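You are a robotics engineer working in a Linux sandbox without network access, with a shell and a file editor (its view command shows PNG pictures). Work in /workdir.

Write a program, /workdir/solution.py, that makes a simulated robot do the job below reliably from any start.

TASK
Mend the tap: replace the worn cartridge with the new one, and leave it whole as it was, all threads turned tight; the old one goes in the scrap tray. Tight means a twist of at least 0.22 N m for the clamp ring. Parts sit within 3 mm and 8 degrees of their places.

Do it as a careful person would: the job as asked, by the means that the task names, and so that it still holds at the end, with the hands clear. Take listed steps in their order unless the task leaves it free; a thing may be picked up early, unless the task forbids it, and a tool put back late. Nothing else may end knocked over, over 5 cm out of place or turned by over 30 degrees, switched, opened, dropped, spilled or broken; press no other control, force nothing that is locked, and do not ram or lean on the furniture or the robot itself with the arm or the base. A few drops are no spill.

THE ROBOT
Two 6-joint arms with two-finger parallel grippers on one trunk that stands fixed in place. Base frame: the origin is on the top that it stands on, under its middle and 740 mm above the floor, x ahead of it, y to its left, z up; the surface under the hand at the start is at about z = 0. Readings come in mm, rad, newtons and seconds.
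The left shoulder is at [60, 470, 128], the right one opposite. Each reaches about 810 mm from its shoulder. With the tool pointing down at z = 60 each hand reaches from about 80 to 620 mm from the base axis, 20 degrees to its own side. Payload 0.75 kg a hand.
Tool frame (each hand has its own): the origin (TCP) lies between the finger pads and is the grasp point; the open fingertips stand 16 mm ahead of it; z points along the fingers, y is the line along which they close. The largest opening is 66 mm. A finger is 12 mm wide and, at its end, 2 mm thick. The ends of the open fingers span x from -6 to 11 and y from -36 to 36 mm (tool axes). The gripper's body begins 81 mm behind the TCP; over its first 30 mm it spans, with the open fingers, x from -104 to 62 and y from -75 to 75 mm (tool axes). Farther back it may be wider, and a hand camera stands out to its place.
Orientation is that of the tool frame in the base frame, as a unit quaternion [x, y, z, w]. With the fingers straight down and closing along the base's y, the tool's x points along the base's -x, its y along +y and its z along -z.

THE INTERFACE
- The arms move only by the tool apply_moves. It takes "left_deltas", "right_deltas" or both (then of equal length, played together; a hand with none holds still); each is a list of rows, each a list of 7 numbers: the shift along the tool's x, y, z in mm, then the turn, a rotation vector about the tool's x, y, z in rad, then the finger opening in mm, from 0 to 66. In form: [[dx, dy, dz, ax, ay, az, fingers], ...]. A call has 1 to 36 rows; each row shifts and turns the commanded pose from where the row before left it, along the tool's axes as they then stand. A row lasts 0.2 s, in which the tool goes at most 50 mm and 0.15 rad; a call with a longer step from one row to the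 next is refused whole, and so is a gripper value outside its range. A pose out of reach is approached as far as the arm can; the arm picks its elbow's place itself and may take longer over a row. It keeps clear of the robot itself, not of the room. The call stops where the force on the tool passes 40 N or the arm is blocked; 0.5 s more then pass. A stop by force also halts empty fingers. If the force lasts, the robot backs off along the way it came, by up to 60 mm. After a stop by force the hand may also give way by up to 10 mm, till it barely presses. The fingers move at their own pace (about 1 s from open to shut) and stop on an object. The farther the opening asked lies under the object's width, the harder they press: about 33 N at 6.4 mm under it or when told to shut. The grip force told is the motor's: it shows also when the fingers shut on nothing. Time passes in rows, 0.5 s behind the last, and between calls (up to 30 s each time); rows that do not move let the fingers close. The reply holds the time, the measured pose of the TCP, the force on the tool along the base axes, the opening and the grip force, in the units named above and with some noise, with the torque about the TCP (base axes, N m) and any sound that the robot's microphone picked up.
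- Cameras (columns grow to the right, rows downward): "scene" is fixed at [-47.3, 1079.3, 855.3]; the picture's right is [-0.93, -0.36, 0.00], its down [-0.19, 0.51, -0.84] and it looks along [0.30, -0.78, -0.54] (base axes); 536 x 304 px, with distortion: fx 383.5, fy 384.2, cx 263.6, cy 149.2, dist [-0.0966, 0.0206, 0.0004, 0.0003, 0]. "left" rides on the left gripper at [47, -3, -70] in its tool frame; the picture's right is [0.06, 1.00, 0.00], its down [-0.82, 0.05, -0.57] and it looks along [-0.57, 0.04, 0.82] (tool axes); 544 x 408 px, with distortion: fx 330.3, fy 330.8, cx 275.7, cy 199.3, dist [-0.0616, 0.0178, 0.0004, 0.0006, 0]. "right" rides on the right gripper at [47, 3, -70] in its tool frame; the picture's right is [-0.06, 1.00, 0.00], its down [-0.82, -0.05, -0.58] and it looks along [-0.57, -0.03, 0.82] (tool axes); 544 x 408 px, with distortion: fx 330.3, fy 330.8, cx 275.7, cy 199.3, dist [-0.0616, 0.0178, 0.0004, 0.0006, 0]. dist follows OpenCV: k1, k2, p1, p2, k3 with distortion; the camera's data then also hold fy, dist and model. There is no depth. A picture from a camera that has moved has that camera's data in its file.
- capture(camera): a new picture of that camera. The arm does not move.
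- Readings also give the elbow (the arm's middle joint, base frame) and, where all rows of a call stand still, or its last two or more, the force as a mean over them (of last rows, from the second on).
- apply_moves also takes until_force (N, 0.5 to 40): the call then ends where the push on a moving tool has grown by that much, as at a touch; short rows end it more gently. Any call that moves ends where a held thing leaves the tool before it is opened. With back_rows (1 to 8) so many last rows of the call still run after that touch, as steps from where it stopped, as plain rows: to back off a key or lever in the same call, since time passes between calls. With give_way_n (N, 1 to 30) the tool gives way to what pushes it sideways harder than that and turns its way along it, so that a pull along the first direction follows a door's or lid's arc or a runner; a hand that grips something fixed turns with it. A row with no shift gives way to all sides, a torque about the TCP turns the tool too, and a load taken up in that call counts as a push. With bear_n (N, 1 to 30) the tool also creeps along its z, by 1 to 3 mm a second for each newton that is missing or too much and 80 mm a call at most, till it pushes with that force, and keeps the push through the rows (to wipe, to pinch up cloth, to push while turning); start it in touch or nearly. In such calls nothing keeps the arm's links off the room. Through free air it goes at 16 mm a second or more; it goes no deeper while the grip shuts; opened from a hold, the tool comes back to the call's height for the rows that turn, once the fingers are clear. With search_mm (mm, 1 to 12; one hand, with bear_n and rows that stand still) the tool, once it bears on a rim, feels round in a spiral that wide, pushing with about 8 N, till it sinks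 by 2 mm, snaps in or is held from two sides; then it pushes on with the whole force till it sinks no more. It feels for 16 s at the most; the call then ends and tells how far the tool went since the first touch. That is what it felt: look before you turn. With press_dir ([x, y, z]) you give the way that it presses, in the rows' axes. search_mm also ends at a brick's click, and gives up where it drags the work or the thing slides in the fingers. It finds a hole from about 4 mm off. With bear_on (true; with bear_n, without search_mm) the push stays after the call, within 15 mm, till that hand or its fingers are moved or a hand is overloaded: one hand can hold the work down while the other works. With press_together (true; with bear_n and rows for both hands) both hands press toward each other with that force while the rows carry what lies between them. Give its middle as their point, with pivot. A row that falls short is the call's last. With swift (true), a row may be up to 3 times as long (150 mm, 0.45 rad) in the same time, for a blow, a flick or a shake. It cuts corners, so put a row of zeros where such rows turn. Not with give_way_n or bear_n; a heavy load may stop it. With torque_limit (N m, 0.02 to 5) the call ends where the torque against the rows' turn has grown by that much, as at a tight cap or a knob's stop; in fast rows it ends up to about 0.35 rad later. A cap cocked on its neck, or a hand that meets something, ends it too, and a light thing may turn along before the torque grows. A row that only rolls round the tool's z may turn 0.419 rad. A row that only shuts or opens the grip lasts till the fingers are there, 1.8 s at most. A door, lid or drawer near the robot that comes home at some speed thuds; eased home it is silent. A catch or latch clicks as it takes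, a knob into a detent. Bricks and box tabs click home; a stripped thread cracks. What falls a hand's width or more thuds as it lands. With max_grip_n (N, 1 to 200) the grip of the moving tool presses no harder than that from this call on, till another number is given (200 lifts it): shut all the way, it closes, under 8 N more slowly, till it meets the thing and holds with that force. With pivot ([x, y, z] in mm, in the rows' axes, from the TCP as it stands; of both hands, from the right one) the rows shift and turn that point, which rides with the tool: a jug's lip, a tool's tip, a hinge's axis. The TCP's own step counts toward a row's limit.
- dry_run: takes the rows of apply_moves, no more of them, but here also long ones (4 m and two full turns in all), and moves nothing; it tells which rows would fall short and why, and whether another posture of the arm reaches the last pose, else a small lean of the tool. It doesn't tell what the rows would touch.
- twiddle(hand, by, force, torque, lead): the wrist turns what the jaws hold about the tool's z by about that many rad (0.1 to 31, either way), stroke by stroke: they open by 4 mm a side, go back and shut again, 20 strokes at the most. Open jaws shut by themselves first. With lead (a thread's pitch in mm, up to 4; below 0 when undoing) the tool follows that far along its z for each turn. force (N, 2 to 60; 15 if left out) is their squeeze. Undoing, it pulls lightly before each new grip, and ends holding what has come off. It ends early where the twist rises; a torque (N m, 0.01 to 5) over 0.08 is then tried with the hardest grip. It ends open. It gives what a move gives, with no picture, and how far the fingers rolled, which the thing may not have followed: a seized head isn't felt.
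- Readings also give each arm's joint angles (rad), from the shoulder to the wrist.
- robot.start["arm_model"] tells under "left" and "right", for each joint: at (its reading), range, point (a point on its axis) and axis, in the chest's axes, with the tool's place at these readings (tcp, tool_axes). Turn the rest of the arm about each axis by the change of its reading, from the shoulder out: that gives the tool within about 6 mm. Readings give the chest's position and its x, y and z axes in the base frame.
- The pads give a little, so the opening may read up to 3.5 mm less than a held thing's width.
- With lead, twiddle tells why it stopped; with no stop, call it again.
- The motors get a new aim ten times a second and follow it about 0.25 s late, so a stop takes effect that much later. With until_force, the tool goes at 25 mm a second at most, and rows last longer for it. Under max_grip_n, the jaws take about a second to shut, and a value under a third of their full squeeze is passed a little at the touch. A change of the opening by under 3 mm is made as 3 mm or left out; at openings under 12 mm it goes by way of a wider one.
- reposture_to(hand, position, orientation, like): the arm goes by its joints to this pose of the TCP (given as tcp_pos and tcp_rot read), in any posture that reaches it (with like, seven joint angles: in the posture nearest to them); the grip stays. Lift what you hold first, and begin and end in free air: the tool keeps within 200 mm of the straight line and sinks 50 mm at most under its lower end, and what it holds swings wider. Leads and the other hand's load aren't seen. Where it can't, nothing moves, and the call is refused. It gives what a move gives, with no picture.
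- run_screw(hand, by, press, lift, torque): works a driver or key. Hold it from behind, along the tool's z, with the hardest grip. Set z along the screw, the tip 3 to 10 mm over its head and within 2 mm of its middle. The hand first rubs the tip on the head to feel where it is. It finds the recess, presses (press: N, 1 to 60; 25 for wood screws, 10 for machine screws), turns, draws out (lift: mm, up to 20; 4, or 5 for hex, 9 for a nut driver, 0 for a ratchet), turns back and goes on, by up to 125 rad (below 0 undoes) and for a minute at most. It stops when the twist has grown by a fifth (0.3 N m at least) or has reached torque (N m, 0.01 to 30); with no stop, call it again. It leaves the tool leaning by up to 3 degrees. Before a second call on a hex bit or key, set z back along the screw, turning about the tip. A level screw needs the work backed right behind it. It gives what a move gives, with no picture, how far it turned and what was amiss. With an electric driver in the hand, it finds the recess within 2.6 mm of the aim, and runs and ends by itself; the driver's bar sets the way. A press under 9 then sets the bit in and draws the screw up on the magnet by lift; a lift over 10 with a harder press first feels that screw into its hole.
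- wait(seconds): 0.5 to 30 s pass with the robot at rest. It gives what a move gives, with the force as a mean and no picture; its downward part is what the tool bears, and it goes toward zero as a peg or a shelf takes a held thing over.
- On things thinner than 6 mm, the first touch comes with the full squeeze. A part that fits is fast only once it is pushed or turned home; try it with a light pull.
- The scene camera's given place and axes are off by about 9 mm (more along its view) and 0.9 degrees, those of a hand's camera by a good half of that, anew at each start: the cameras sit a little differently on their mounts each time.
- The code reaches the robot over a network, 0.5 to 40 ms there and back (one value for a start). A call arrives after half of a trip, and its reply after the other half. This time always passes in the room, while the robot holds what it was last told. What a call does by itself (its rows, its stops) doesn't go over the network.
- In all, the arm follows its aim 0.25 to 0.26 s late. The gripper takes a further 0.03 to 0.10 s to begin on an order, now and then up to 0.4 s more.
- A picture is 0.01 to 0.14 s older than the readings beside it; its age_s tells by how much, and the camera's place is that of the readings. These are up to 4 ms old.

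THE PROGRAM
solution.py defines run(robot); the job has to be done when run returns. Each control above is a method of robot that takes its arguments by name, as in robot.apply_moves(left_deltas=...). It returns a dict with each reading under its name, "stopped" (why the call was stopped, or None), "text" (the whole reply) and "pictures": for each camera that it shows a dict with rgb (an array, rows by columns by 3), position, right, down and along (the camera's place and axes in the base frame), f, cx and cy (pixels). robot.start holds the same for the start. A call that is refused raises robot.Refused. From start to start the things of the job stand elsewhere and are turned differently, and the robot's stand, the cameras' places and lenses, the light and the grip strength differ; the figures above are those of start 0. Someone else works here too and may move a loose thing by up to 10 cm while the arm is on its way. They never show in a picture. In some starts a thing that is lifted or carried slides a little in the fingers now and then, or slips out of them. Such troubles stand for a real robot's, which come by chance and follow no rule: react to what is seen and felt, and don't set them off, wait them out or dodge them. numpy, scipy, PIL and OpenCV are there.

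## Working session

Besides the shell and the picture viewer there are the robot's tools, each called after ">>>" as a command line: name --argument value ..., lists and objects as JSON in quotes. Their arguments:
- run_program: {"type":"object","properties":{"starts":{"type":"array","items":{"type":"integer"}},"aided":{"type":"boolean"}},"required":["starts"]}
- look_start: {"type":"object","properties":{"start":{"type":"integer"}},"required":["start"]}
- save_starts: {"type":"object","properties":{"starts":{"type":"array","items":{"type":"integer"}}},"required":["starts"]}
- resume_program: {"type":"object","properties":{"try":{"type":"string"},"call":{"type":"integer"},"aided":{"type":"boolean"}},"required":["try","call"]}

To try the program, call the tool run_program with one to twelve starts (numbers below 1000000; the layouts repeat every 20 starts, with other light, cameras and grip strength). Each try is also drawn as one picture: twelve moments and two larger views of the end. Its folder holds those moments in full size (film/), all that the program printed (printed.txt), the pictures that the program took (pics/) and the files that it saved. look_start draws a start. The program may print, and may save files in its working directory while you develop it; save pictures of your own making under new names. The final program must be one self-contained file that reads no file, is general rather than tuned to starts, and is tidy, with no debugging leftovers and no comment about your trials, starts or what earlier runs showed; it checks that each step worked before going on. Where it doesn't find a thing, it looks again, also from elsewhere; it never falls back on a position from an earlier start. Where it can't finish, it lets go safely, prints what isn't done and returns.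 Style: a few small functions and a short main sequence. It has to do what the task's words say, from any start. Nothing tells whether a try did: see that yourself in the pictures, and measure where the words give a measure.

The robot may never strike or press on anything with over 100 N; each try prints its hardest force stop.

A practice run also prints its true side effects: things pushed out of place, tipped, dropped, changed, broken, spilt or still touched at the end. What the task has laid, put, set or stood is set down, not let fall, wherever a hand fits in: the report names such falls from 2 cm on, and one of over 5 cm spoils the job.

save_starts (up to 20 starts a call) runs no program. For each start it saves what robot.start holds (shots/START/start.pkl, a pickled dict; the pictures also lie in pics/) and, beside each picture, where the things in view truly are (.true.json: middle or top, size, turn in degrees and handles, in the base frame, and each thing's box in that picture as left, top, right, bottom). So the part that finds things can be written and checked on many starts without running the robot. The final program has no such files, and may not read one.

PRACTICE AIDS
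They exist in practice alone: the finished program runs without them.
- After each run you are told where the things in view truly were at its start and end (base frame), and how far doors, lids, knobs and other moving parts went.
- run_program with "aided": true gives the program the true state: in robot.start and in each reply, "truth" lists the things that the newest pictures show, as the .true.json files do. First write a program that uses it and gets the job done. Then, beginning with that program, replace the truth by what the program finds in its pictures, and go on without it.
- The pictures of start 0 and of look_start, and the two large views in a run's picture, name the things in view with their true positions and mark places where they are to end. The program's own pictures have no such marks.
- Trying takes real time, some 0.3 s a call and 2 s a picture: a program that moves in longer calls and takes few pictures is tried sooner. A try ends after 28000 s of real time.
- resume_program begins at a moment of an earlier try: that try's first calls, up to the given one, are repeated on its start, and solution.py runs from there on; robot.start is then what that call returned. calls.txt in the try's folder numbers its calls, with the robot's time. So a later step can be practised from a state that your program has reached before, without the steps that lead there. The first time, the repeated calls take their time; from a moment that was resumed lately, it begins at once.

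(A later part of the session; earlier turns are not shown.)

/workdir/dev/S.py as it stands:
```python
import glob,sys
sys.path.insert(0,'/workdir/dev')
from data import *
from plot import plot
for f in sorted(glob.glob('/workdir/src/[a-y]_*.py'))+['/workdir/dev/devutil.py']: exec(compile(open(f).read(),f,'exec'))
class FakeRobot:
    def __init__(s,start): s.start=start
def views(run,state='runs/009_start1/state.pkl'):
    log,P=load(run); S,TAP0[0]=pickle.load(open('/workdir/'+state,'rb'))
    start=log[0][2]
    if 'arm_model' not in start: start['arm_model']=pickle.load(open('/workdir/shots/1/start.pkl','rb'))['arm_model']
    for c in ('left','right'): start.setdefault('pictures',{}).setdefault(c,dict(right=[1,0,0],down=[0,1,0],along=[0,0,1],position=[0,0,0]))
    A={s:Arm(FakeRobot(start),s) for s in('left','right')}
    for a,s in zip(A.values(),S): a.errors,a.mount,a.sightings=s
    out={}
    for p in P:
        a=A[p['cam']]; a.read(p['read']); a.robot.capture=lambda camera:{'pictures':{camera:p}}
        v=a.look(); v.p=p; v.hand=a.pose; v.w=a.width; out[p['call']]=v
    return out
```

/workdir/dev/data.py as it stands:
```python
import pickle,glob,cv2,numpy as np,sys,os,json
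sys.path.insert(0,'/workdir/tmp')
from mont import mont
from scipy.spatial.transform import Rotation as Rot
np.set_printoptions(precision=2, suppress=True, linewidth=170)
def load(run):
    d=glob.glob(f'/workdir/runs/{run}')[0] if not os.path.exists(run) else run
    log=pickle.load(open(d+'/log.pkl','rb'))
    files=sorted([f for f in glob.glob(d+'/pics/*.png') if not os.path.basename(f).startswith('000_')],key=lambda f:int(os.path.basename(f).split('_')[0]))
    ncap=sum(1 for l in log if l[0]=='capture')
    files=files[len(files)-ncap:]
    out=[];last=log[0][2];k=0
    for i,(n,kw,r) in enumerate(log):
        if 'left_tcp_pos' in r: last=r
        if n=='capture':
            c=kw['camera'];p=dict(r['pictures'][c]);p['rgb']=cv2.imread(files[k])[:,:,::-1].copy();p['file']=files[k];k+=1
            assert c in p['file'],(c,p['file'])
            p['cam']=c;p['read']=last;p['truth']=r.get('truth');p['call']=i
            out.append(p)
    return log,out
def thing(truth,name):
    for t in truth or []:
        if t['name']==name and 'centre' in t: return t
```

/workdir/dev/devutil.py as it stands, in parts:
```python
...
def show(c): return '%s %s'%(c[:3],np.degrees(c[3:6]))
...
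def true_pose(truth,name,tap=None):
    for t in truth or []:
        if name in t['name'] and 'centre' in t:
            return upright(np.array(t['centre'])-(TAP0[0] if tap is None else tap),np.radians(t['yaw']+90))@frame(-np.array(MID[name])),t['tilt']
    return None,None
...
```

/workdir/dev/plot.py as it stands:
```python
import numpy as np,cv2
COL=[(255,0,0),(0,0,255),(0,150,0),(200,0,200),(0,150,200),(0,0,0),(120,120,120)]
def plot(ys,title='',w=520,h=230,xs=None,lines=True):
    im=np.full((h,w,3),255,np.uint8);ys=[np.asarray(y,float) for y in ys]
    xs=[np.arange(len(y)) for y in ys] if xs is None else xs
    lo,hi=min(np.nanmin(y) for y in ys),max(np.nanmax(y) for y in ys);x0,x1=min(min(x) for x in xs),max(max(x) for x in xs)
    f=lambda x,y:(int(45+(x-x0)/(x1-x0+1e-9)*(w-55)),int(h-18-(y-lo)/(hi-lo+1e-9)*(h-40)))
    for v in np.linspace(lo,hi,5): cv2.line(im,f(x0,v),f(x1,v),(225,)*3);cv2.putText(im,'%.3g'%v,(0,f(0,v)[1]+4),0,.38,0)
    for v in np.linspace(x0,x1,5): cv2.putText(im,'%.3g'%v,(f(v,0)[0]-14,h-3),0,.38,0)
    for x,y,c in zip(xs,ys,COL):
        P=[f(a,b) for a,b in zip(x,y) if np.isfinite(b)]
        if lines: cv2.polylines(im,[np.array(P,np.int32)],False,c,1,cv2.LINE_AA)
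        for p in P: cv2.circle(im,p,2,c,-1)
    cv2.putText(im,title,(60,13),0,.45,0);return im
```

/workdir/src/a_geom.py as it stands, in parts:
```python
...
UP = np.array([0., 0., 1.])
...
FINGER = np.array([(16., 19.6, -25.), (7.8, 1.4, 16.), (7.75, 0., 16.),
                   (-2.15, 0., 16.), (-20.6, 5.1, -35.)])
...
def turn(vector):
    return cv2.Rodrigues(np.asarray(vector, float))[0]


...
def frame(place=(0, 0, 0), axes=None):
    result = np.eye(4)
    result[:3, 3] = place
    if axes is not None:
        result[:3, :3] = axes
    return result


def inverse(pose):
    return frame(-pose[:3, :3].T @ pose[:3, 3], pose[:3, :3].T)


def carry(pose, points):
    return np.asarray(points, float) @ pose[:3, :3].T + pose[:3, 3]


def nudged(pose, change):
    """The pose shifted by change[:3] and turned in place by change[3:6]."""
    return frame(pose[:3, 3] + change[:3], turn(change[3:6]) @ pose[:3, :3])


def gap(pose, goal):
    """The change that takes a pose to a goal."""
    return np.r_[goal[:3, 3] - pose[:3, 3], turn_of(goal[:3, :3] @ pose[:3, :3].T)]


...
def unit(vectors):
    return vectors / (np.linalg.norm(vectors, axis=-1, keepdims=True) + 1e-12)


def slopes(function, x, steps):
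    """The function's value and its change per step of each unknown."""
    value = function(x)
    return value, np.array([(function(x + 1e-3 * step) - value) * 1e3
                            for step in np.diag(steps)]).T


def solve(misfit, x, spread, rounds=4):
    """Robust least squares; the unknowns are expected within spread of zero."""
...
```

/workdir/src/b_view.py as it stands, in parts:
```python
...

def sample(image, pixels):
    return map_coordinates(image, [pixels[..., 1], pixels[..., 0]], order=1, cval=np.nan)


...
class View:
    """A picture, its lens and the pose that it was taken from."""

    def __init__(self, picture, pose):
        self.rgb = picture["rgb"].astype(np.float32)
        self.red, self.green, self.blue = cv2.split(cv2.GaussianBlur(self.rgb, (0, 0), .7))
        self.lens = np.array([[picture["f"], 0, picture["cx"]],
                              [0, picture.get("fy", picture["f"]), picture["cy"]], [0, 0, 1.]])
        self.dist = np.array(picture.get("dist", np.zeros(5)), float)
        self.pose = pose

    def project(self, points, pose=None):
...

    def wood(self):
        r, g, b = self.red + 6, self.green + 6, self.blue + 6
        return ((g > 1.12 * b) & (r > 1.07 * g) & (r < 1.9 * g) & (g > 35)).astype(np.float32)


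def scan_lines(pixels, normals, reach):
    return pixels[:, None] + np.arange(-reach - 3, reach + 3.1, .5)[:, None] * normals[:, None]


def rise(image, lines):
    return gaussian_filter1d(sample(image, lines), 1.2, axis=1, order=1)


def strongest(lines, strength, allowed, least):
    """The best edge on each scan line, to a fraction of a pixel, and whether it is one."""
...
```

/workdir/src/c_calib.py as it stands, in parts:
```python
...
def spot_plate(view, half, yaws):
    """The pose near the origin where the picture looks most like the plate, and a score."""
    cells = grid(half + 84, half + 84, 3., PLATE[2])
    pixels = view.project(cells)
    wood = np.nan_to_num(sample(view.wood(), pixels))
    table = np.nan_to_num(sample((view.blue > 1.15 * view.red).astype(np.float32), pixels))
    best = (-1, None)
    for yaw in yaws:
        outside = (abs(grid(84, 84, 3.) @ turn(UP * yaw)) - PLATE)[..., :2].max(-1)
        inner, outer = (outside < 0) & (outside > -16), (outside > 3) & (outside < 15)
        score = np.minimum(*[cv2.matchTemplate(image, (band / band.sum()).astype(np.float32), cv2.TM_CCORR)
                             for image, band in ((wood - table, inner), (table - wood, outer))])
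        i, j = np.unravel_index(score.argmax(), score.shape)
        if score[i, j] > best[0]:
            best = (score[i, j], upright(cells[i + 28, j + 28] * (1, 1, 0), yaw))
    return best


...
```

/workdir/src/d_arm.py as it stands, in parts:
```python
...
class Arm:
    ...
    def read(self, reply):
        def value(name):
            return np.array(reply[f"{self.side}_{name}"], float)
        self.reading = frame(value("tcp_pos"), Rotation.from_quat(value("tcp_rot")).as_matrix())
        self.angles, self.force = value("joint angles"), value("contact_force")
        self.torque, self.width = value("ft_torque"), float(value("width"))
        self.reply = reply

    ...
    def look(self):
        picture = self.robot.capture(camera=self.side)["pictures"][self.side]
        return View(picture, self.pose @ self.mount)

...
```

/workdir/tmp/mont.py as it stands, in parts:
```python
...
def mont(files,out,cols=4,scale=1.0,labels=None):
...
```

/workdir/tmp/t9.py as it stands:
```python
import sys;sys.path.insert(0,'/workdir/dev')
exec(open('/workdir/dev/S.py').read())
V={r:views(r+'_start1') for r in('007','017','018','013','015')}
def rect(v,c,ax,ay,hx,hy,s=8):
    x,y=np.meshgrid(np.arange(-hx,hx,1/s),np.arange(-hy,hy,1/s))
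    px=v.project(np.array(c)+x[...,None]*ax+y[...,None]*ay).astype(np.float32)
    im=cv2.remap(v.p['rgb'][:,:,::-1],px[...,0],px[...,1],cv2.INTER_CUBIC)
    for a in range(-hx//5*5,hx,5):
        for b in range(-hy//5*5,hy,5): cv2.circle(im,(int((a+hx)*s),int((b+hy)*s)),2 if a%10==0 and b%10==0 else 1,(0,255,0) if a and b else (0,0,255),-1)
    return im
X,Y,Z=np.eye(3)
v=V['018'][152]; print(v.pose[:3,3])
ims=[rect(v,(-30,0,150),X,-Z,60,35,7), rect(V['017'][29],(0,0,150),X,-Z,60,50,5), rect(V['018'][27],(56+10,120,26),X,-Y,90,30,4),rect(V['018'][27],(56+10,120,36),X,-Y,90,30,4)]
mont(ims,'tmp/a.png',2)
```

View /workdir/tmp/a.png

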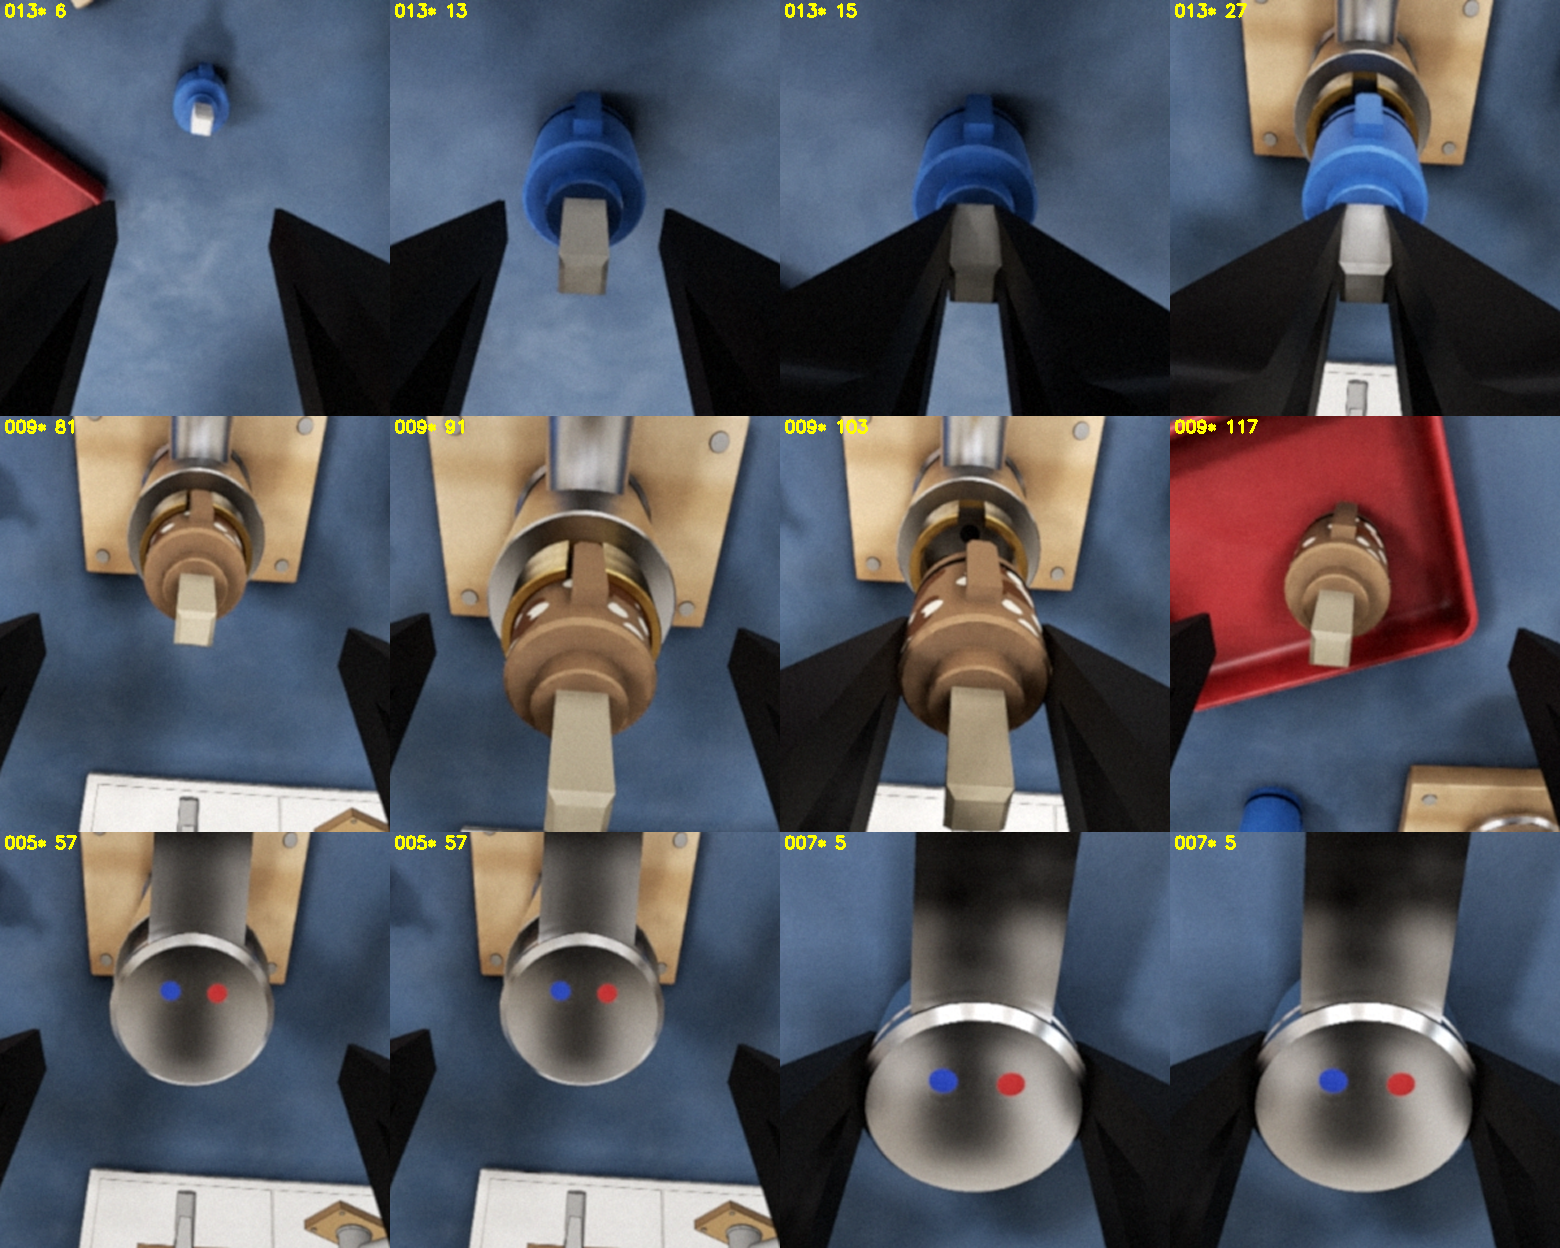

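```bash
cd /workdir && sed -i "s/V\['018'\]\[152\]/V['018'][68]/" tmp/t9.py && python3 tmp/t9.py
```

```text
[  11.76 -187.09  152.99]
```

View /workdir/tmp/a.png

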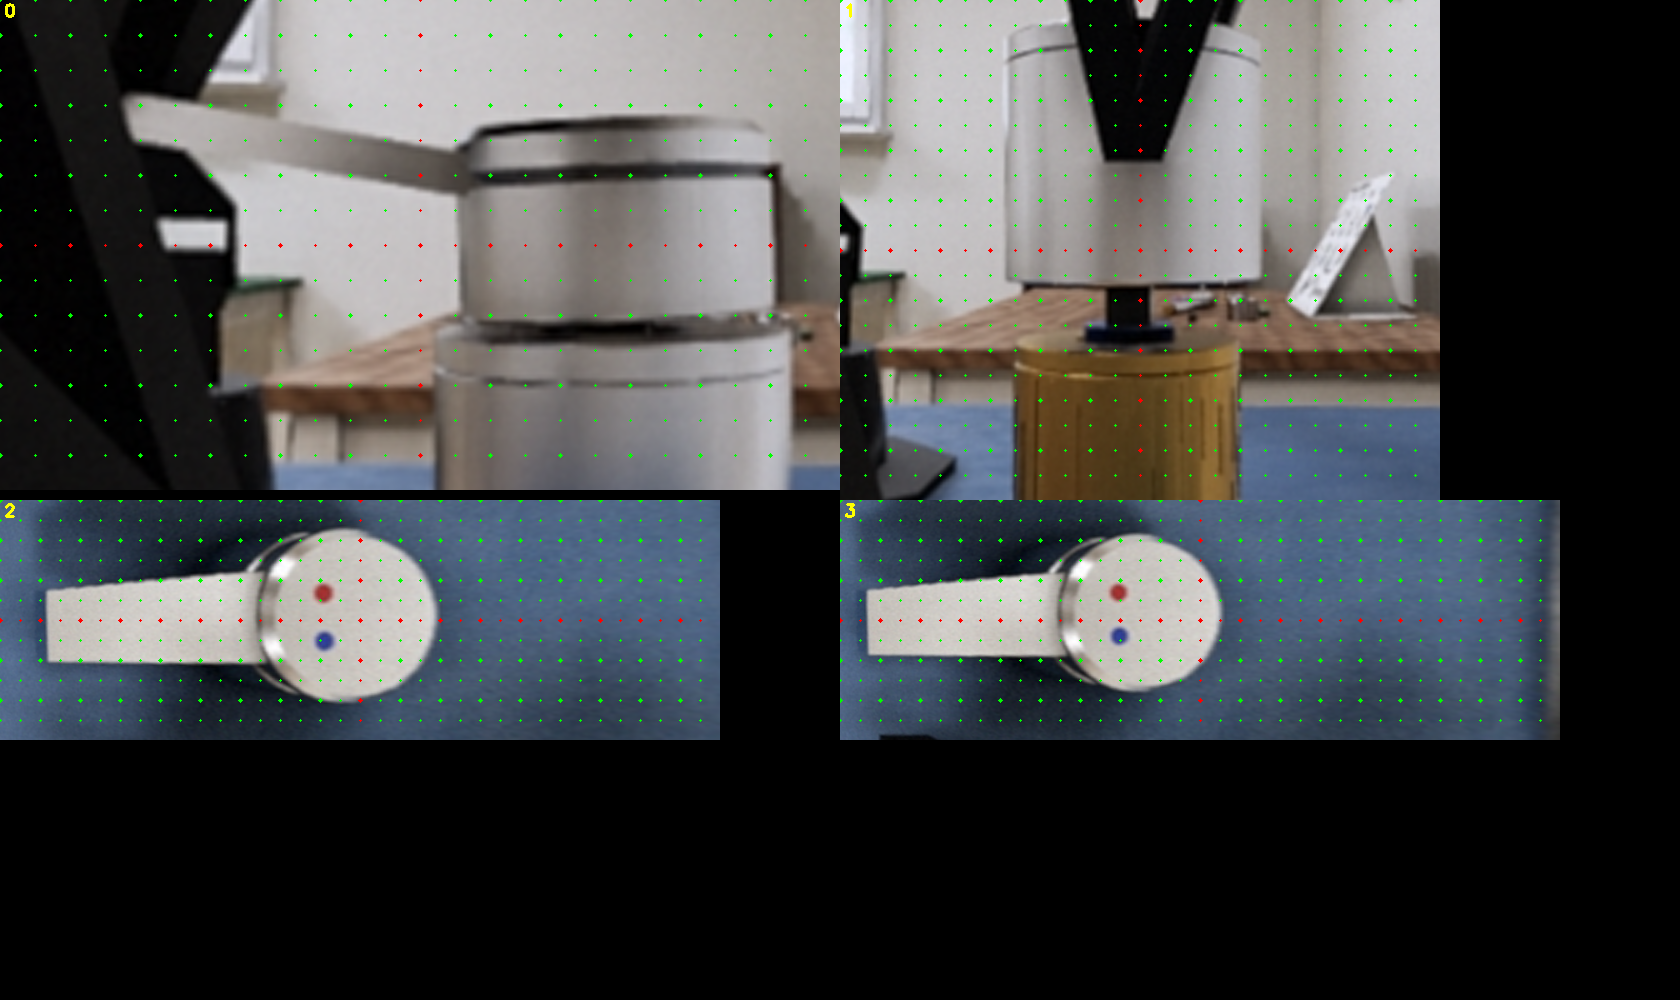

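```bash
cd /workdir && python3 - <<'E'
import re
s=open('src/b_view.py').read()
s=s.replace('''    def __init__(self, picture, pose):
        self.rgb''','''    def __init__(self, picture, pose, hand=None, width=66.):
        self.rgb''').replace("        self.pose = pose\n","        self.pose, self.hand, self.width = pose, hand, width\n")
s=s.replace('''    def wood(self):
        r, g, b = self.red + 6, self.green + 6, self.blue + 6
        return ((g > 1.12 * b) & (r > 1.07 * g) & (r < 1.9 * g) & (g > 35)).astype(np.float32)
''','''    def colour(self, name):
        return COLOURS[name](self.red + 6, self.green + 6, self.blue + 6).astype(np.float32)

    def edges(self, blur):
        """Each pixel's edge as a complex number: its clearness, at twice its direction."""
        image = cv2.GaussianBlur(np.sqrt(self.rgb + 25), (0, 0), blur)
        down, right = np.gradient(image * blur, axis=(0, 1))
        squared = ((down - 1j * right) ** 2).sum(-1)
        nearby = cv2.dilate(abs(squared), np.ones((2 * int(blur + 1.2) + 1,) * 2))
        return squared / (nearby + .004)

    def behind_fingers(self, points):
        pixels, across = self.project(points), carry(inverse(self.hand), points)[..., 1]
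        hidden = np.zeros(across.shape, bool)
        for side in (-1, 1):
            corners = self.project(carry(self.hand, (FINGER + (0, self.width / 2, 0)) * (1, side, 1)))
            normals = unit(np.diff(corners, axis=0))[:, ::-1] * (-side, side)
            inside = (pixels @ normals.T - (corners[1:] * normals).sum(1)).max(-1) < 2
            hidden |= inside & (side * across > self.width / 2)
        return hidden
''')
s=s.replace('''def sample(image''','''COLOURS = {
    "table": lambda r, g, b: (b > 1.15 * r) & (b < 2.7 * r) & (b > 30),
    "wood": lambda r, g, b: (g > 1.12 * b) & (r > 1.07 * g) & (r < 1.9 * g) & (g > 35),
    "brass": lambda r, g, b: (g > 1.5 * b) & (r > g) & (r < 1.8 * g),
    "chrome": lambda r, g, b: (b < 1.15 * r) & (r < 1.5 * b),
    "blue": lambda r, g, b: (b > 2.7 * r) & (b > 1.4 * g),
    "red": lambda r, g, b: (r > 1.9 * g) & (r > 1.6 * b),
}


def sample(image''',1)
open('src/b_view.py','w').write(s)
s=open('src/c_calib.py').read().replace('view.wood()','view.colour("wood")').replace('(view.blue > 1.15 * view.red).astype(np.float32)','view.colour("table")')
open('src/c_calib.py','w').write(s)
s=open('src/d_arm.py').read().replace('View(picture, self.pose @ self.mount)','View(picture, self.pose @ self.mount, self.pose, self.width)')
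open('src/d_arm.py','w').write(s)
E
cat > src/cc_parts.py <<'E'
# ------------------------------------------------------------------- parts

def circle(radius, middle, count=36):
    angles = np.linspace(0, 2 * np.pi, count + 1)
    return np.c_[np.cos(angles), np.sin(angles), 0 * angles] * radius / np.cos(np.pi / count) + middle


def path(corners, step=2.5):
    corners = np.array(corners, float)
    sides = [np.linspace(a, b, int(np.linalg.norm(b - a) / step) + 1, endpoint=False)
             for a, b in zip(corners, corners[1:])]
    return np.vstack(sides + [corners[-1:]])


def prism(back, front, half, low, high):
    """The top and the upright edges of a block."""
    top = np.array([(back, -half, high), (front, -half, high), (front, half, high), (back, half, high)])
    return [path(top[[0, 1, 2, 3, 0]])] + [path([corner, (*corner[:2], low)]) for corner in top if low < high]


class Shape:
    """A part's looks: a turned profile (radius, height), further edges, and coloured spots."""

    def __init__(self, profile, rims, lines, spots):
        self.profile = np.array(profile, float)
        lines = [circle(r, (0, 0, z), int(12 + 1.5 * r)) for r, z in rims] + lines
        self.points = np.vstack([(line[1:] + line[:-1]) / 2 for line in lines])
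        self.tangents = unit(np.vstack([np.diff(line, axis=0) for line in lines]))
        self.spots = {name: np.array(points, float) for name, points in spots.items()}
        self.radius, self.height = self.profile.max(0)

    def in_sight(self, view, pose, points):
        eye = carry(inverse(pose), view.pose[:3, 3])
        rays = points + np.geomspace(.4, 70, 24)[:, None, None] * unit(eye - points)
        limit = np.interp(rays[..., 2], self.profile[:, 1], self.profile[:, 0], 0, 0)
        covered = (np.hypot(rays[..., 0], rays[..., 1]) < limit - .1).any(0)
        return ~covered & ~view.behind_fingers(carry(pose, points))

    def outline(self, view, pose):
        """The edge points that show at a pose, and their tangents."""
        eye = carry(inverse(pose), view.pose[:3, 3])
        off = np.arccos(min(1, self.radius / (np.hypot(*eye[:2]) + 1e-6)))
        flanks = [self.radius * turn(UP * (np.arctan2(eye[1], eye[0]) + side))[:, 0] + UP * z
                  for side in (-off, off) for z in np.arange(2, self.profile[1, 1], 3)]
        points = np.vstack([self.points, flanks])
        tangents = np.vstack([self.tangents, [UP] * len(flanks)])
        shown = self.in_sight(view, pose, points) & (abs((unit(eye - points) * tangents).sum(1)) < .97)
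        return points[shown], tangents[shown]


def likeness(view, shape, pose, poses, edges, colours, thin):
    """How well each of the poses, which all lie near one pose, explains the picture."""
    def pixels_of(points):
        return view.project(points @ poses[:, :3, :3].transpose(0, 2, 1) + poses[:, None, :3, 3]) @ (1, 1j)

    def values(image, pixels):
        x, y = np.rint(pixels.real).astype(int), np.rint(pixels.imag).astype(int)
        inside = (x >= 0) & (y >= 0) & (x < image.shape[1]) & (y < image.shape[0])
        return image[y * inside, x * inside] * inside

    points, tangents = [array[::thin] for array in shape.outline(view, pose)]
    pixels = pixels_of(points)
    along = (pixels_of(points + .1 * tangents) - pixels) ** 2
    fit = (values(edges, pixels) * along.conj() / (abs(along) + 1e-12)).real.sum(1) / (len(points) + 15 / thin)
    tint = np.mean([values(colours[name], pixels_of(spots)).mean(1) for name, spots in shape.spots.items()], 0)
    return fit + .4 * (tint - 1)


def fit_shape(view, shape, guess, spread, axes=np.eye(3)):
    """The best pose within spread of a guess (shifts and turns along the given axes), and its score."""
    random, spread = np.random.default_rng(0), np.array(spread, float)
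    pivot = carry(guess, UP * shape.profile[1, 1])
    pixel = np.linalg.norm(pivot - view.pose[:3, 3]) / view.lens[0, 0] * np.repeat([1, 1 / 22], 3)
    colours = {name: view.colour(name) for name in shape.spots}

    def poses_of(changes):
        turns = Rotation.from_rotvec(changes[:, 3:] @ axes.T).as_matrix()
        poses = np.tile(guess, (len(changes), 1, 1))
        poses[:, :3, :3] = turns @ guess[:3, :3]
        poses[:, :3, 3] = pivot + changes[:, :3] @ axes.T + turns @ (guess[:3, 3] - pivot)
        return poses

    best = np.zeros((1, 6))
    first = int(np.clip(4 * np.maximum(spread / pixel / 2.5, 1).prod(), 300, 30000))
    for reach, blur, count, keep in ((999, 2.5, first, 16), (9, 1.8, 250, 10), (4, 1.2, 200, 6),
                                     (2, .9, 150, 4), (1.2, .8, 150, 2), (.7, .8, 250, 1)):
        edges, within = view.edges(blur), reach * pixel
        batches = [random.uniform(np.maximum(x - within, -spread), np.minimum(x + within, spread), (count, 6))
                   for x in best]
        scores = np.concatenate([likeness(view, shape, pose, poses_of(batch), edges, colours, 1 + count // 9000)
                                 for pose, batch in zip(poses_of(best), batches)])
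        ranked = left = np.vstack(batches)[np.argsort(-scores)]
        best = []
        while len(left) and len(best) < keep:
            best.append(left[0])
            left = left[(abs(left - left[0]) / pixel).max(1) > min(reach / 2, 8)]
        best = np.array(best)
    return poses_of(ranked[:12].mean(0)[None])[0], scores.max()


E
cat > dev/models.py <<'E'
D0=dict(
 lever=dict(h=28,r=22,c=2,cz=2,dx=-8,dy=6,dr=2.2,x0=-22,w0=11,z0=26,x1=-81,w1=8,z1=36),
 shroud=dict(h=46,r=25,c=1,cz=1,ri=10,ci=.8,ciz=.8),
 ring=dict(h=34,r=22,c=1,cz=1,ri=9.5,ci=.8,ciz=.8),
 new=dict(r=15,h=34,c=1,rc=8.5,hc=43,s=5,hs=64,t=4,ht=66.5,k=18,kw=3,kh=29))
def make(name,d):
    globals().update({'_'+k:v for k,v in d.items()})
    if name=='lever': return Shape([(_r,0),(_r,_h-_cz),(_r-_c,_h)],[(_r,_h-_cz),(_r-_c,_h)],[circle(_dr,(_dx,y,_h),10) for y in(-_dy,_dy)]+[path([(_x0,-_w0,_z0),(_x1,-_w1,_z1),(_x1,_w1,_z1),(_x0,_w0,_z0)],3)],
        dict(chrome=circle(16,(0,0,_h),8),red=[(_dx,_dy,_h)]))
    if name in('shroud','ring'): return Shape([(_r,0),(_r,_h-_cz),(_r-_c,_h)],[(_r,0),(_r,_h-_cz),(_r-_c,_h),(_ri+_ci,_h)],[],{dict(shroud='chrome',ring='brass')[name]:circle(17,(0,0,_h),12)})
    return Shape([(_r,0),(_r,_h-_c),(_r-_c,_h),(_rc,_h+.01),(_rc,_hc),(_s,_hc+.01),(_s,_hs),(_t,_ht)],[(_r,_h-_c),(_rc,_hc)],
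        prism(-_s,_s,_s,_hc,_hs)+prism(-_s,_s,_s,_hc,_hc)+prism(-_t,_t,_t,_ht,_ht)+prism(-_k,-14.7,_kw,0,_kh),
        {'blue':circle(12.5,(0,0,_h),8),'chrome':[(0,0,_ht)]} if name=='new' else {'wood':circle(12.5,(0,0,_h),8)})
def draw(v,shape,P,half=None,size=400):
    c=v.project(carry(P,UP*shape.height*.7)); half=half or int(np.linalg.norm(v.project(carry(P,(0,38,shape.height*.7)))-c))
    s=size/2/half; M=np.array([[s,0,size/2-s*c[0]],[0,s,size/2-s*c[1]]]); im=cv2.warpAffine(v.rgb[:,:,::-1].astype(np.uint8),M,(size,size),flags=cv2.INTER_CUBIC)
    for q in v.project(carry(P,shape.outline(v,P)[0])): cv2.circle(im,tuple(np.rint(M@[*q,1]).astype(int).tolist()),1,(0,255,0),-1)
    return im
E
cat > tmp/t10.py <<'E'
import sys,time;sys.path.insert(0,'/workdir/dev')
exec(open('/workdir/dev/S.py').read());exec(open('/workdir/dev/models.py').read())
V={r:views(r+'_start1') for r in('007','009','017','018','013','015')}
ims=[]
for n,r,c in(('lever','007',5),('lever','018',27),('shroud','017',7),('shroud','017',12),('ring','015',8),('ring','015',14),('new','013',6),('new','013',13),('new','013',27),('worn','009',81),('worn','009',103),('worn','009',117)):
    v=V[r][c]; sh=make(n,D0.get(n,D0['new'])); T=true_pose(v.p['truth'],n)[0]; t=time.time()
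    P,s=fit_shape(v,sh,T,(5,5,3,.01,.1,.15*(n not in('ring','shroud')))); print(n,r,c,show(gap(T,P)),'%.2f %.2fs'%(s,time.time()-t)); ims.append(draw(v,sh,P))
mont(ims,'tmp/a.png',4)
E
python3 tmp/t10.py
```

```text
Traceback (most recent call last):
  File "/workdir/tmp/t10.py", line 6, in <module>
    v=V[r][c]; sh=make(n,D0.get(n,D0['new'])); T=true_pose(v.p['truth'],n)[0]; t=time.time()
                  ~~~~^^^^^^^^^^^^^^^^^^^^^^^
  File "<string>", line 8, in make
NameError: name 'Shape' is not defined
```

```bash
cd /workdir && mv src/d_arm.py src/e_arm.py && mv src/cc_parts.py src/d_parts.py && python3 tmp/t10.py
```

```text
lever 007 5 [-0.38  0.13 -1.85] [ 0.27 -0.42 -1.23] 0.45 0.61s
lever 018 27 [-4.49  0.64  0.12] [0.01 1.57 0.08] 0.54 0.21s
shroud 017 7 [-0.97  0.46  0.62] [ 0.11 -0.93  0.  ] 0.47 0.25s
shroud 017 12 [-1.62  0.01  0.47] [ 0.05 -0.82  0.  ] 0.54 0.39s
ring 015 8 [-0.73 -0.74  1.03] [-0.01 -0.54 -0.  ] 0.53 0.24s
ring 015 14 [-1.39  0.2   0.8 ] [ 0.34 -1.02 -0.  ] 0.50 0.37s
new 013 6 [ 0.14 -4.19 -2.14] [-0.34 -0.06  7.79] 0.29 0.16s
new 013 13 [-0.39 -1.45  0.1 ] [-0.33 -0.88 -0.42] 0.32 0.44s
new 013 27 [0.66 0.1  0.95] [-0.43 -0.39  1.28] 0.24 0.38s
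worn 009 81 [1.96 0.55 0.3 ] [ 0.04 -2.05 -0.13] 0.28 0.33s
worn 009 103 [-0.16  0.82 -2.72] [-0.29  3.85  2.  ] 0.29 0.53s
worn 009 117 [ 0.22 -1.06 -2.35] [-0.02  3.02 -0.86] 0.28 0.35s
```

View /workdir/tmp/a.png

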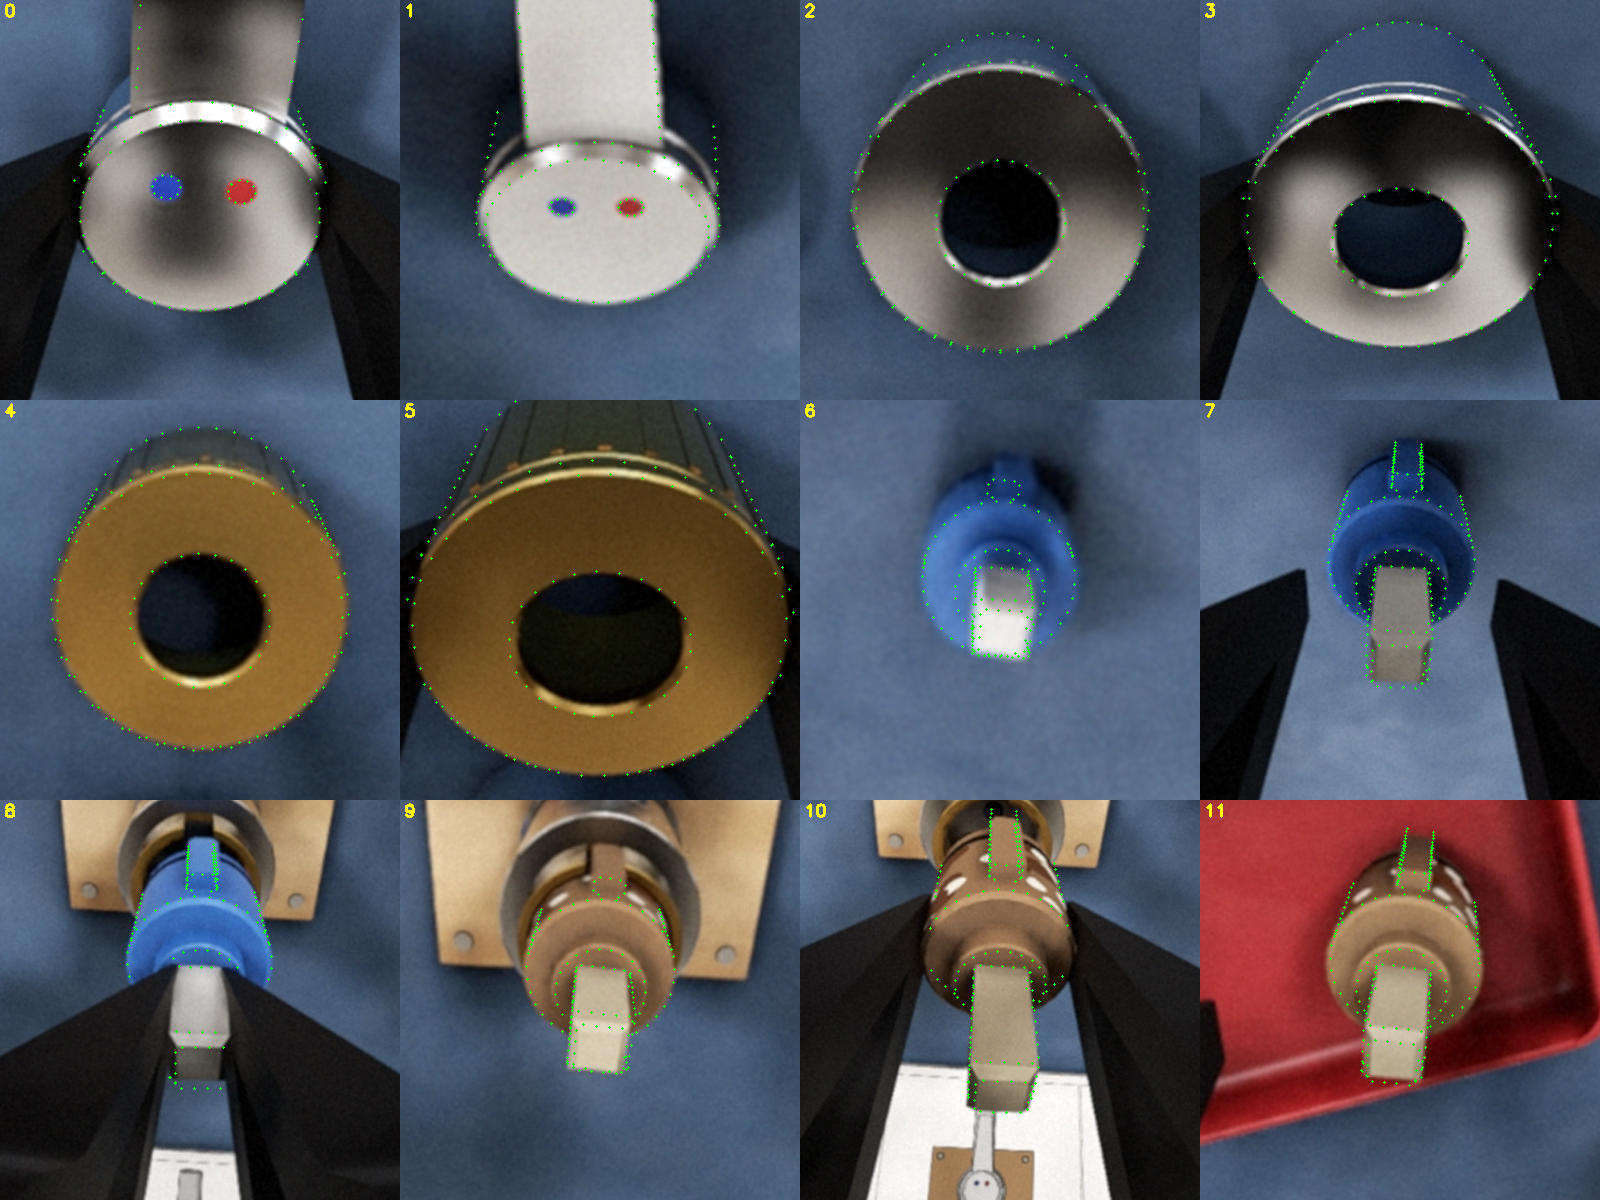

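```bash
cd /workdir && cat >> dev/models.py <<'E'
def bundle(items,d,fixed=(),rounds=4):
    """items: [name,view,pose,prior spread]; adjusts dims d in place"""
    keys=[k for k in d if k not in fixed]; d0=dict(d)
    for k in d: d[k]+=np.random.rand()*.01
    X=[np.zeros(6) for _ in items]
    for it in range(rounds):
        H=np.eye(len(keys))/1.**2; g=np.array([d[k]-d0[k] for k in keys]); res=[]
        SH={n:[make(n,d)]+[make(n,{**d,k:d[k]+1e-5}) for k in keys] for n in set(i[0] for i in items)}
        for j,(n,v,P0,sp) in enumerate(items):
            sh=SH[n][0]; piv=frame(UP*sh.profile[1,1]); pose=lambda x:nudged(P0@piv,x)@inverse(piv); P=pose(X[j])
            m=sh.in_sight(v,P,sh.points); px,nm=v.normals(carry(P,sh.points[m]),sh.tangents[m]@P[:3,:3].T)
            L=scan_lines(px,nm,3 if it<2 else 2); S=np.sqrt(sum(rise(c,L)**2 for c in(v.red,v.green,v.blue)))
            e,f=strongest(L,S,True,2.)
            mis=lambda x,s=sh:((v.project(carry(pose(x),s.points[m]))-e)*nm).sum(1)[f]*2.5
            X[j]=solve(mis,X[j],np.array(sp)); r,J=slopes(mis,X[j],np.array(sp)); w=1/(1+(r/1.5)**2)
            K=np.array([(mis(X[j],s)-r)*1e5 for s in SH[n][1:]]).T
            A=np.linalg.inv((J.T*w)@J+np.eye(6)); B=(K.T*w)@J
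            H+=(K.T*w)@K-B@A@B.T; g=g+(K.T*w)@r; res+=list(r/2.5)
        for k,s in zip(keys,np.linalg.solve(H,g)): d[k]-=s
    print('mad %.2f'%np.median(np.abs(res)),len(items),{k:round(float(v),2) for k,v in d.items()})
E
cat > tmp/t11.py <<'E'
import sys,time;sys.path.insert(0,'/workdir/dev')
exec(open('/workdir/dev/S.py').read());exec(open('/workdir/dev/models.py').read())
V=[v for r in('005','007','008','009','017','018','013','014','015') for v in views(r+'_start1').values() if v.p['cam']=='left']
D0['new'].update(s=4.75,hs=62.5,t=3.7)
for names,fixed in((['lever'],('h','r')),(['shroud'],('h',)),(['ring'],('h',)),(['new','worn'],('r','ht'))):
  d=D0[names[0]]
  for rep in range(2):
    items=[]
    for n in names:
        sh=make(n,d); C=[]
        for v in V:
            T,tilt=true_pose(v.p['truth'],n)
            if T is None or tilt>2: continue
            top=carry(T,UP*sh.height); px=v.project(top)
            if np.linalg.norm(top-v.pose[:3,3])<170 and 60<px[0]<480 and 50<px[1]<330 and not v.behind_fingers(top): C.append((v,T,tilt))
        for v,T,tilt in C[::len(C)//14+1]:
            free=tilt>0 or v.p['read']['left_gripper_force']>10
            P,s=fit_shape(v,sh,T,(5,5,3 if free else 1,.01,.05 if free else 0,.05*(n not in('ring','shroud'))))
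            if s>.15: items.append((n,v,P,[2,2,1 if free else .2,.005,.02 if free else .004,.02]))
    bundle(items,d,fixed)
E
time python3 tmp/t11.py
```

```text
mad 0.19 10 {'h': 28.0, 'r': 22.0, 'c': 2.01, 'cz': 2.43, 'dx': -8.08, 'dy': 5.93, 'dr': 2.44, 'x0': -22.25, 'w0': 11.69, 'z0': 24.95, 'x1': -81.64, 'w1': 8.03, 'z1': 37.06}
mad 0.20 10 {'h': 28.01, 'r': 22.01, 'c': 2.01, 'cz': 2.49, 'dx': -8.11, 'dy': 5.94, 'dr': 2.44, 'x0': -22.24, 'w0': 11.69, 'z0': 24.94, 'x1': -81.76, 'w1': 8.02, 'z1': 37.23}
mad 0.37 10 {'h': 46.01, 'r': 24.82, 'c': 0.5, 'cz': 0.62, 'ri': 10.08, 'ci': 0.88, 'ciz': 0.8}
mad 0.39 11 {'h': 46.02, 'r': 24.88, 'c': 0.47, 'cz': 0.71, 'ri': 10.11, 'ci': 0.91, 'ciz': 0.8}
mad 0.24 7 {'h': 34.0, 'r': 21.84, 'c': 0.4, 'cz': 0.74, 'ri': 9.51, 'ci': 0.81, 'ciz': 0.8}
mad 0.24 7 {'h': 34.01, 'r': 21.83, 'c': 0.33, 'cz': 0.91, 'ri': 9.52, 'ci': 0.82, 'ciz': 0.8}
mad 0.36 9 {'r': 15.0, 'h': 34.56, 'c': 0.44, 'rc': 8.61, 'hc': 42.63, 's': 4.62, 'hs': 63.59, 't': 3.6, 'ht': 66.5, 'k': 18.08, 'kw': 3.43, 'kh': 28.79}
mad 0.30 9 {'r': 15.01, 'h': 34.93, 'c': 0.07, 'rc': 8.51, 'hc': 43.09, 's': 4.59, 'hs': 64.94, 't': 3.36, 'ht': 66.51, 'k': 17.9, 'kw': 3.5, 'kh': 29.09}
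real	0m35.458s
user	0m33.961s
sys	0m1.672s
```

```bash
cd /workdir && python3 - <<'E'
import pickle,json,glob,numpy as np
np.set_printoptions(precision=2,suppress=True,linewidth=200)
s=pickle.load(open('shots/1/start.pkl','rb')); m=s['arm_model']['left']
for k in m: print(k,np.array(m[k]).round(2).tolist())
for i in range(20):
    T={}
    for f in glob.glob(f'shots/{i}/**/*.true.json',recursive=True):
        d=json.load(open(f)); d=d if isinstance(d,list) else d.get('things',d)
        for t in d:
            if 'centre' in t: T[t['name']]=t
    c=lambda n:np.array(T[n]['centre'][:2]) if n in T else np.zeros(2)*np.nan
    D=lambda p:'L%3.0f R%3.0f'%(np.hypot(*(p-(60,470))),np.hypot(*(p-(60,-470))))
    print(i,'tap',c('chrome shroud'),D(c('chrome shroud')),'| new',c('new cartridge'),D(c('new cartridge')),'| tray',c('scrap tray'),D(c('scrap tray')),'| leaf',c('leaflet'),T['leaflet']['yaw'])
E
```

```text
at [0.87, 0.1, 0.0, 1.17, 0.0, 1.88, 0.86]
range [[-3.05, 3.05], [-1.82, 1.22], [0.0, 0.0], [0.03, 3.11], [-3.05, 3.05], [-1.83, 2.2], [-3.05, 3.05]]
point [[60.0, 470.0, -48.0], [60.0, 470.0, 0.0], [60.0, 470.0, 0.0], [118.1, 401.3, 292.4], [241.8, 255.3, 350.6], [303.6, 182.3, 379.7], [302.4, 183.4, 274.9]]
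axis [[0.0, 0.0, -1.0], [0.76, 0.65, 0.0], [0.0, 0.0, 0.0], [0.76, 0.65, 0.0], [-0.62, 0.73, -0.29], [0.76, 0.65, -0.0], [0.01, -0.01, 1.0]]Traceback (most recent call last):
  File "<stdin>", line 4, in <module>
numpy._core._exceptions._UFuncOutputCastingError: Cannot cast ufunc 'multiply' output from dtype('float64') to dtype('bool') with casting rule 'same_kind'
```

```bash
cd /workdir && python3 - <<'E'
import pickle,json,glob,numpy as np
np.set_printoptions(precision=2,suppress=True,linewidth=200)
s=pickle.load(open('shots/1/start.pkl','rb')); m=s['arm_model']['left']
print({k:m[k] for k in list(m)[4:]}); p=np.array(m['point']); print(np.linalg.norm(p[3]-p[1]),np.linalg.norm(p[5]-p[3]),np.linalg.norm(p[5]-m['tcp']))
for i in range(20):
    T={}
    for f in glob.glob(f'shots/{i}/**/*.true.json',recursive=True):
        d=json.load(open(f)); d=d if isinstance(d,list) else d.get('things',d)
        for t in d:
            if 'centre' in t: T[t['name']]=t
    c=lambda n:np.array(T[n]['centre'][:2]) if n in T else np.zeros(2)*np.nan
    D=lambda p:'L%3.0f R%3.0f'%(np.hypot(*(p-(60,470))),np.hypot(*(p-(60,-470))))
    print(i,'tap',c('chrome shroud'),D(c('chrome shroud')),'| new',c('new cartridge'),D(c('new cartridge')),'| tray',c('scrap tray'),D(c('scrap tray')),'| leaf',c('leaflet'),T['leaflet']['yaw'])
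E
```

```text
{'slides': [False, False, False, False, False, False, False], 'tcp': [301.3, 184.5, 180.0], 'tool_axes': [[-0.9999, 0.0041, 0.0108], [0.0042, 0.9999, 0.011], [-0.0108, 0.011, -0.9999]]}
305.92982855550383 299.98756640900973 199.72536143414536
0 tap [350. 100.] L470 R640 | new [324. -30.] L565 R513 | tray [197. -61.] L548 R431 | leaf [562. 222.] -95.0
1 tap [300. 100.] L441 R618 | new [292. -30.] L551 R497 | tray [145. -19.] L496 R459 | leaf [630. 228.] -93.0
2 tap [200.   0.] L490 R490 | new [ 171. -132.] L612 R356 | tray [ 117. -246.] L718 R231 | leaf [474. 275.] -77.0
3 tap [350. 100.] L470 R640 | new [306. -58.] L582 R480 | tray [ 186. -111.] L595 R380 | leaf [567. 270.] -79.0
4 tap [200. 100.] L396 R587 | new [386. -22.] L590 R554 | tray [nan nan] Lnan Rnan | leaf [408. 370.] -99.0
5 tap [350. 100.] L470 R640 | new [224.  34.] L466 R530 | tray [ 322. -135.] L659 R425 | leaf [604. 371.] -96.0
6 tap [300. 100.] L441 R618 | new [ 121. -149.] L622 R327 | tray [ 253. -135.] L635 R387 | leaf [596. 342.] -77.0
7 tap [250. 100.] L416 R601 | new [218. -82.] L574 R419 | tray [ 257. -230.] L727 R310 | leaf [486. 223.] -109.0
8 tap [250. 100.] L416 R601 | new [285. -36.] L554 R489 | tray [nan nan] Lnan Rnan | leaf [480. 394.] -82.0
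9 tap [350. 100.] L470 R640 | new [172.  -9.] L492 R474 | tray [ 293. -173.] L684 R377 | leaf [683. 272.] -92.0
10 tap [250. 100.] L416 R601 | new [245. -16.] L520 R490 | tray [ 156. -208.] L685 R279 | leaf [547. 250.] -94.0
11 tap [200.   0.] L490 R490 | new [ 207. -163.] L650 R340 | tray [  39. -234.] L704 R237 | leaf [391. 172.] -86.0
12 tap [300. 100.] L441 R618 | new [72. 73.] L397 R543 | tray [ 166. -187.] L665 R302 | leaf [466. 373.] -82.0
13 tap [300.   0.] L528 R528 | new [275. 117.] L413 R625 | tray [ 193. -197.] L680 R304 | leaf [547. 146.] -97.0
14 tap [250. 100.] L416 R601 | new [ 137. -153.] L628 R326 | tray [ 272. -130.] L636 R401 | leaf [390. 371.] -73.0
15 tap [250. 100.] L416 R601 | new [245. -54.] L556 R455 | tray [nan nan] Lnan Rnan | leaf [448. 249.] -91.0
16 tap [350. 100.] L470 R640 | new [ 153. -130.] L607 R352 | tray [ 297. -129.] L644 R415 | leaf [527. 296.] -93.0
17 tap [250.  50.] L461 R554 | new [ 140. -182.] L657 R299 | tray [ 292. -161.] L672 R386 | leaf [528. 250.] -105.0
18 tap [250. 100.] L416 R601 | new [251. -19.] L525 R490 | tray [nan nan] Lnan Rnan | leaf [470. 373.] -77.0
19 tap [300. 100.] L441 R618 | new [293. -78.] L595 R456 | tray [ 143. -126.] L602 R354 | leaf [565. 325.] -86.0
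```

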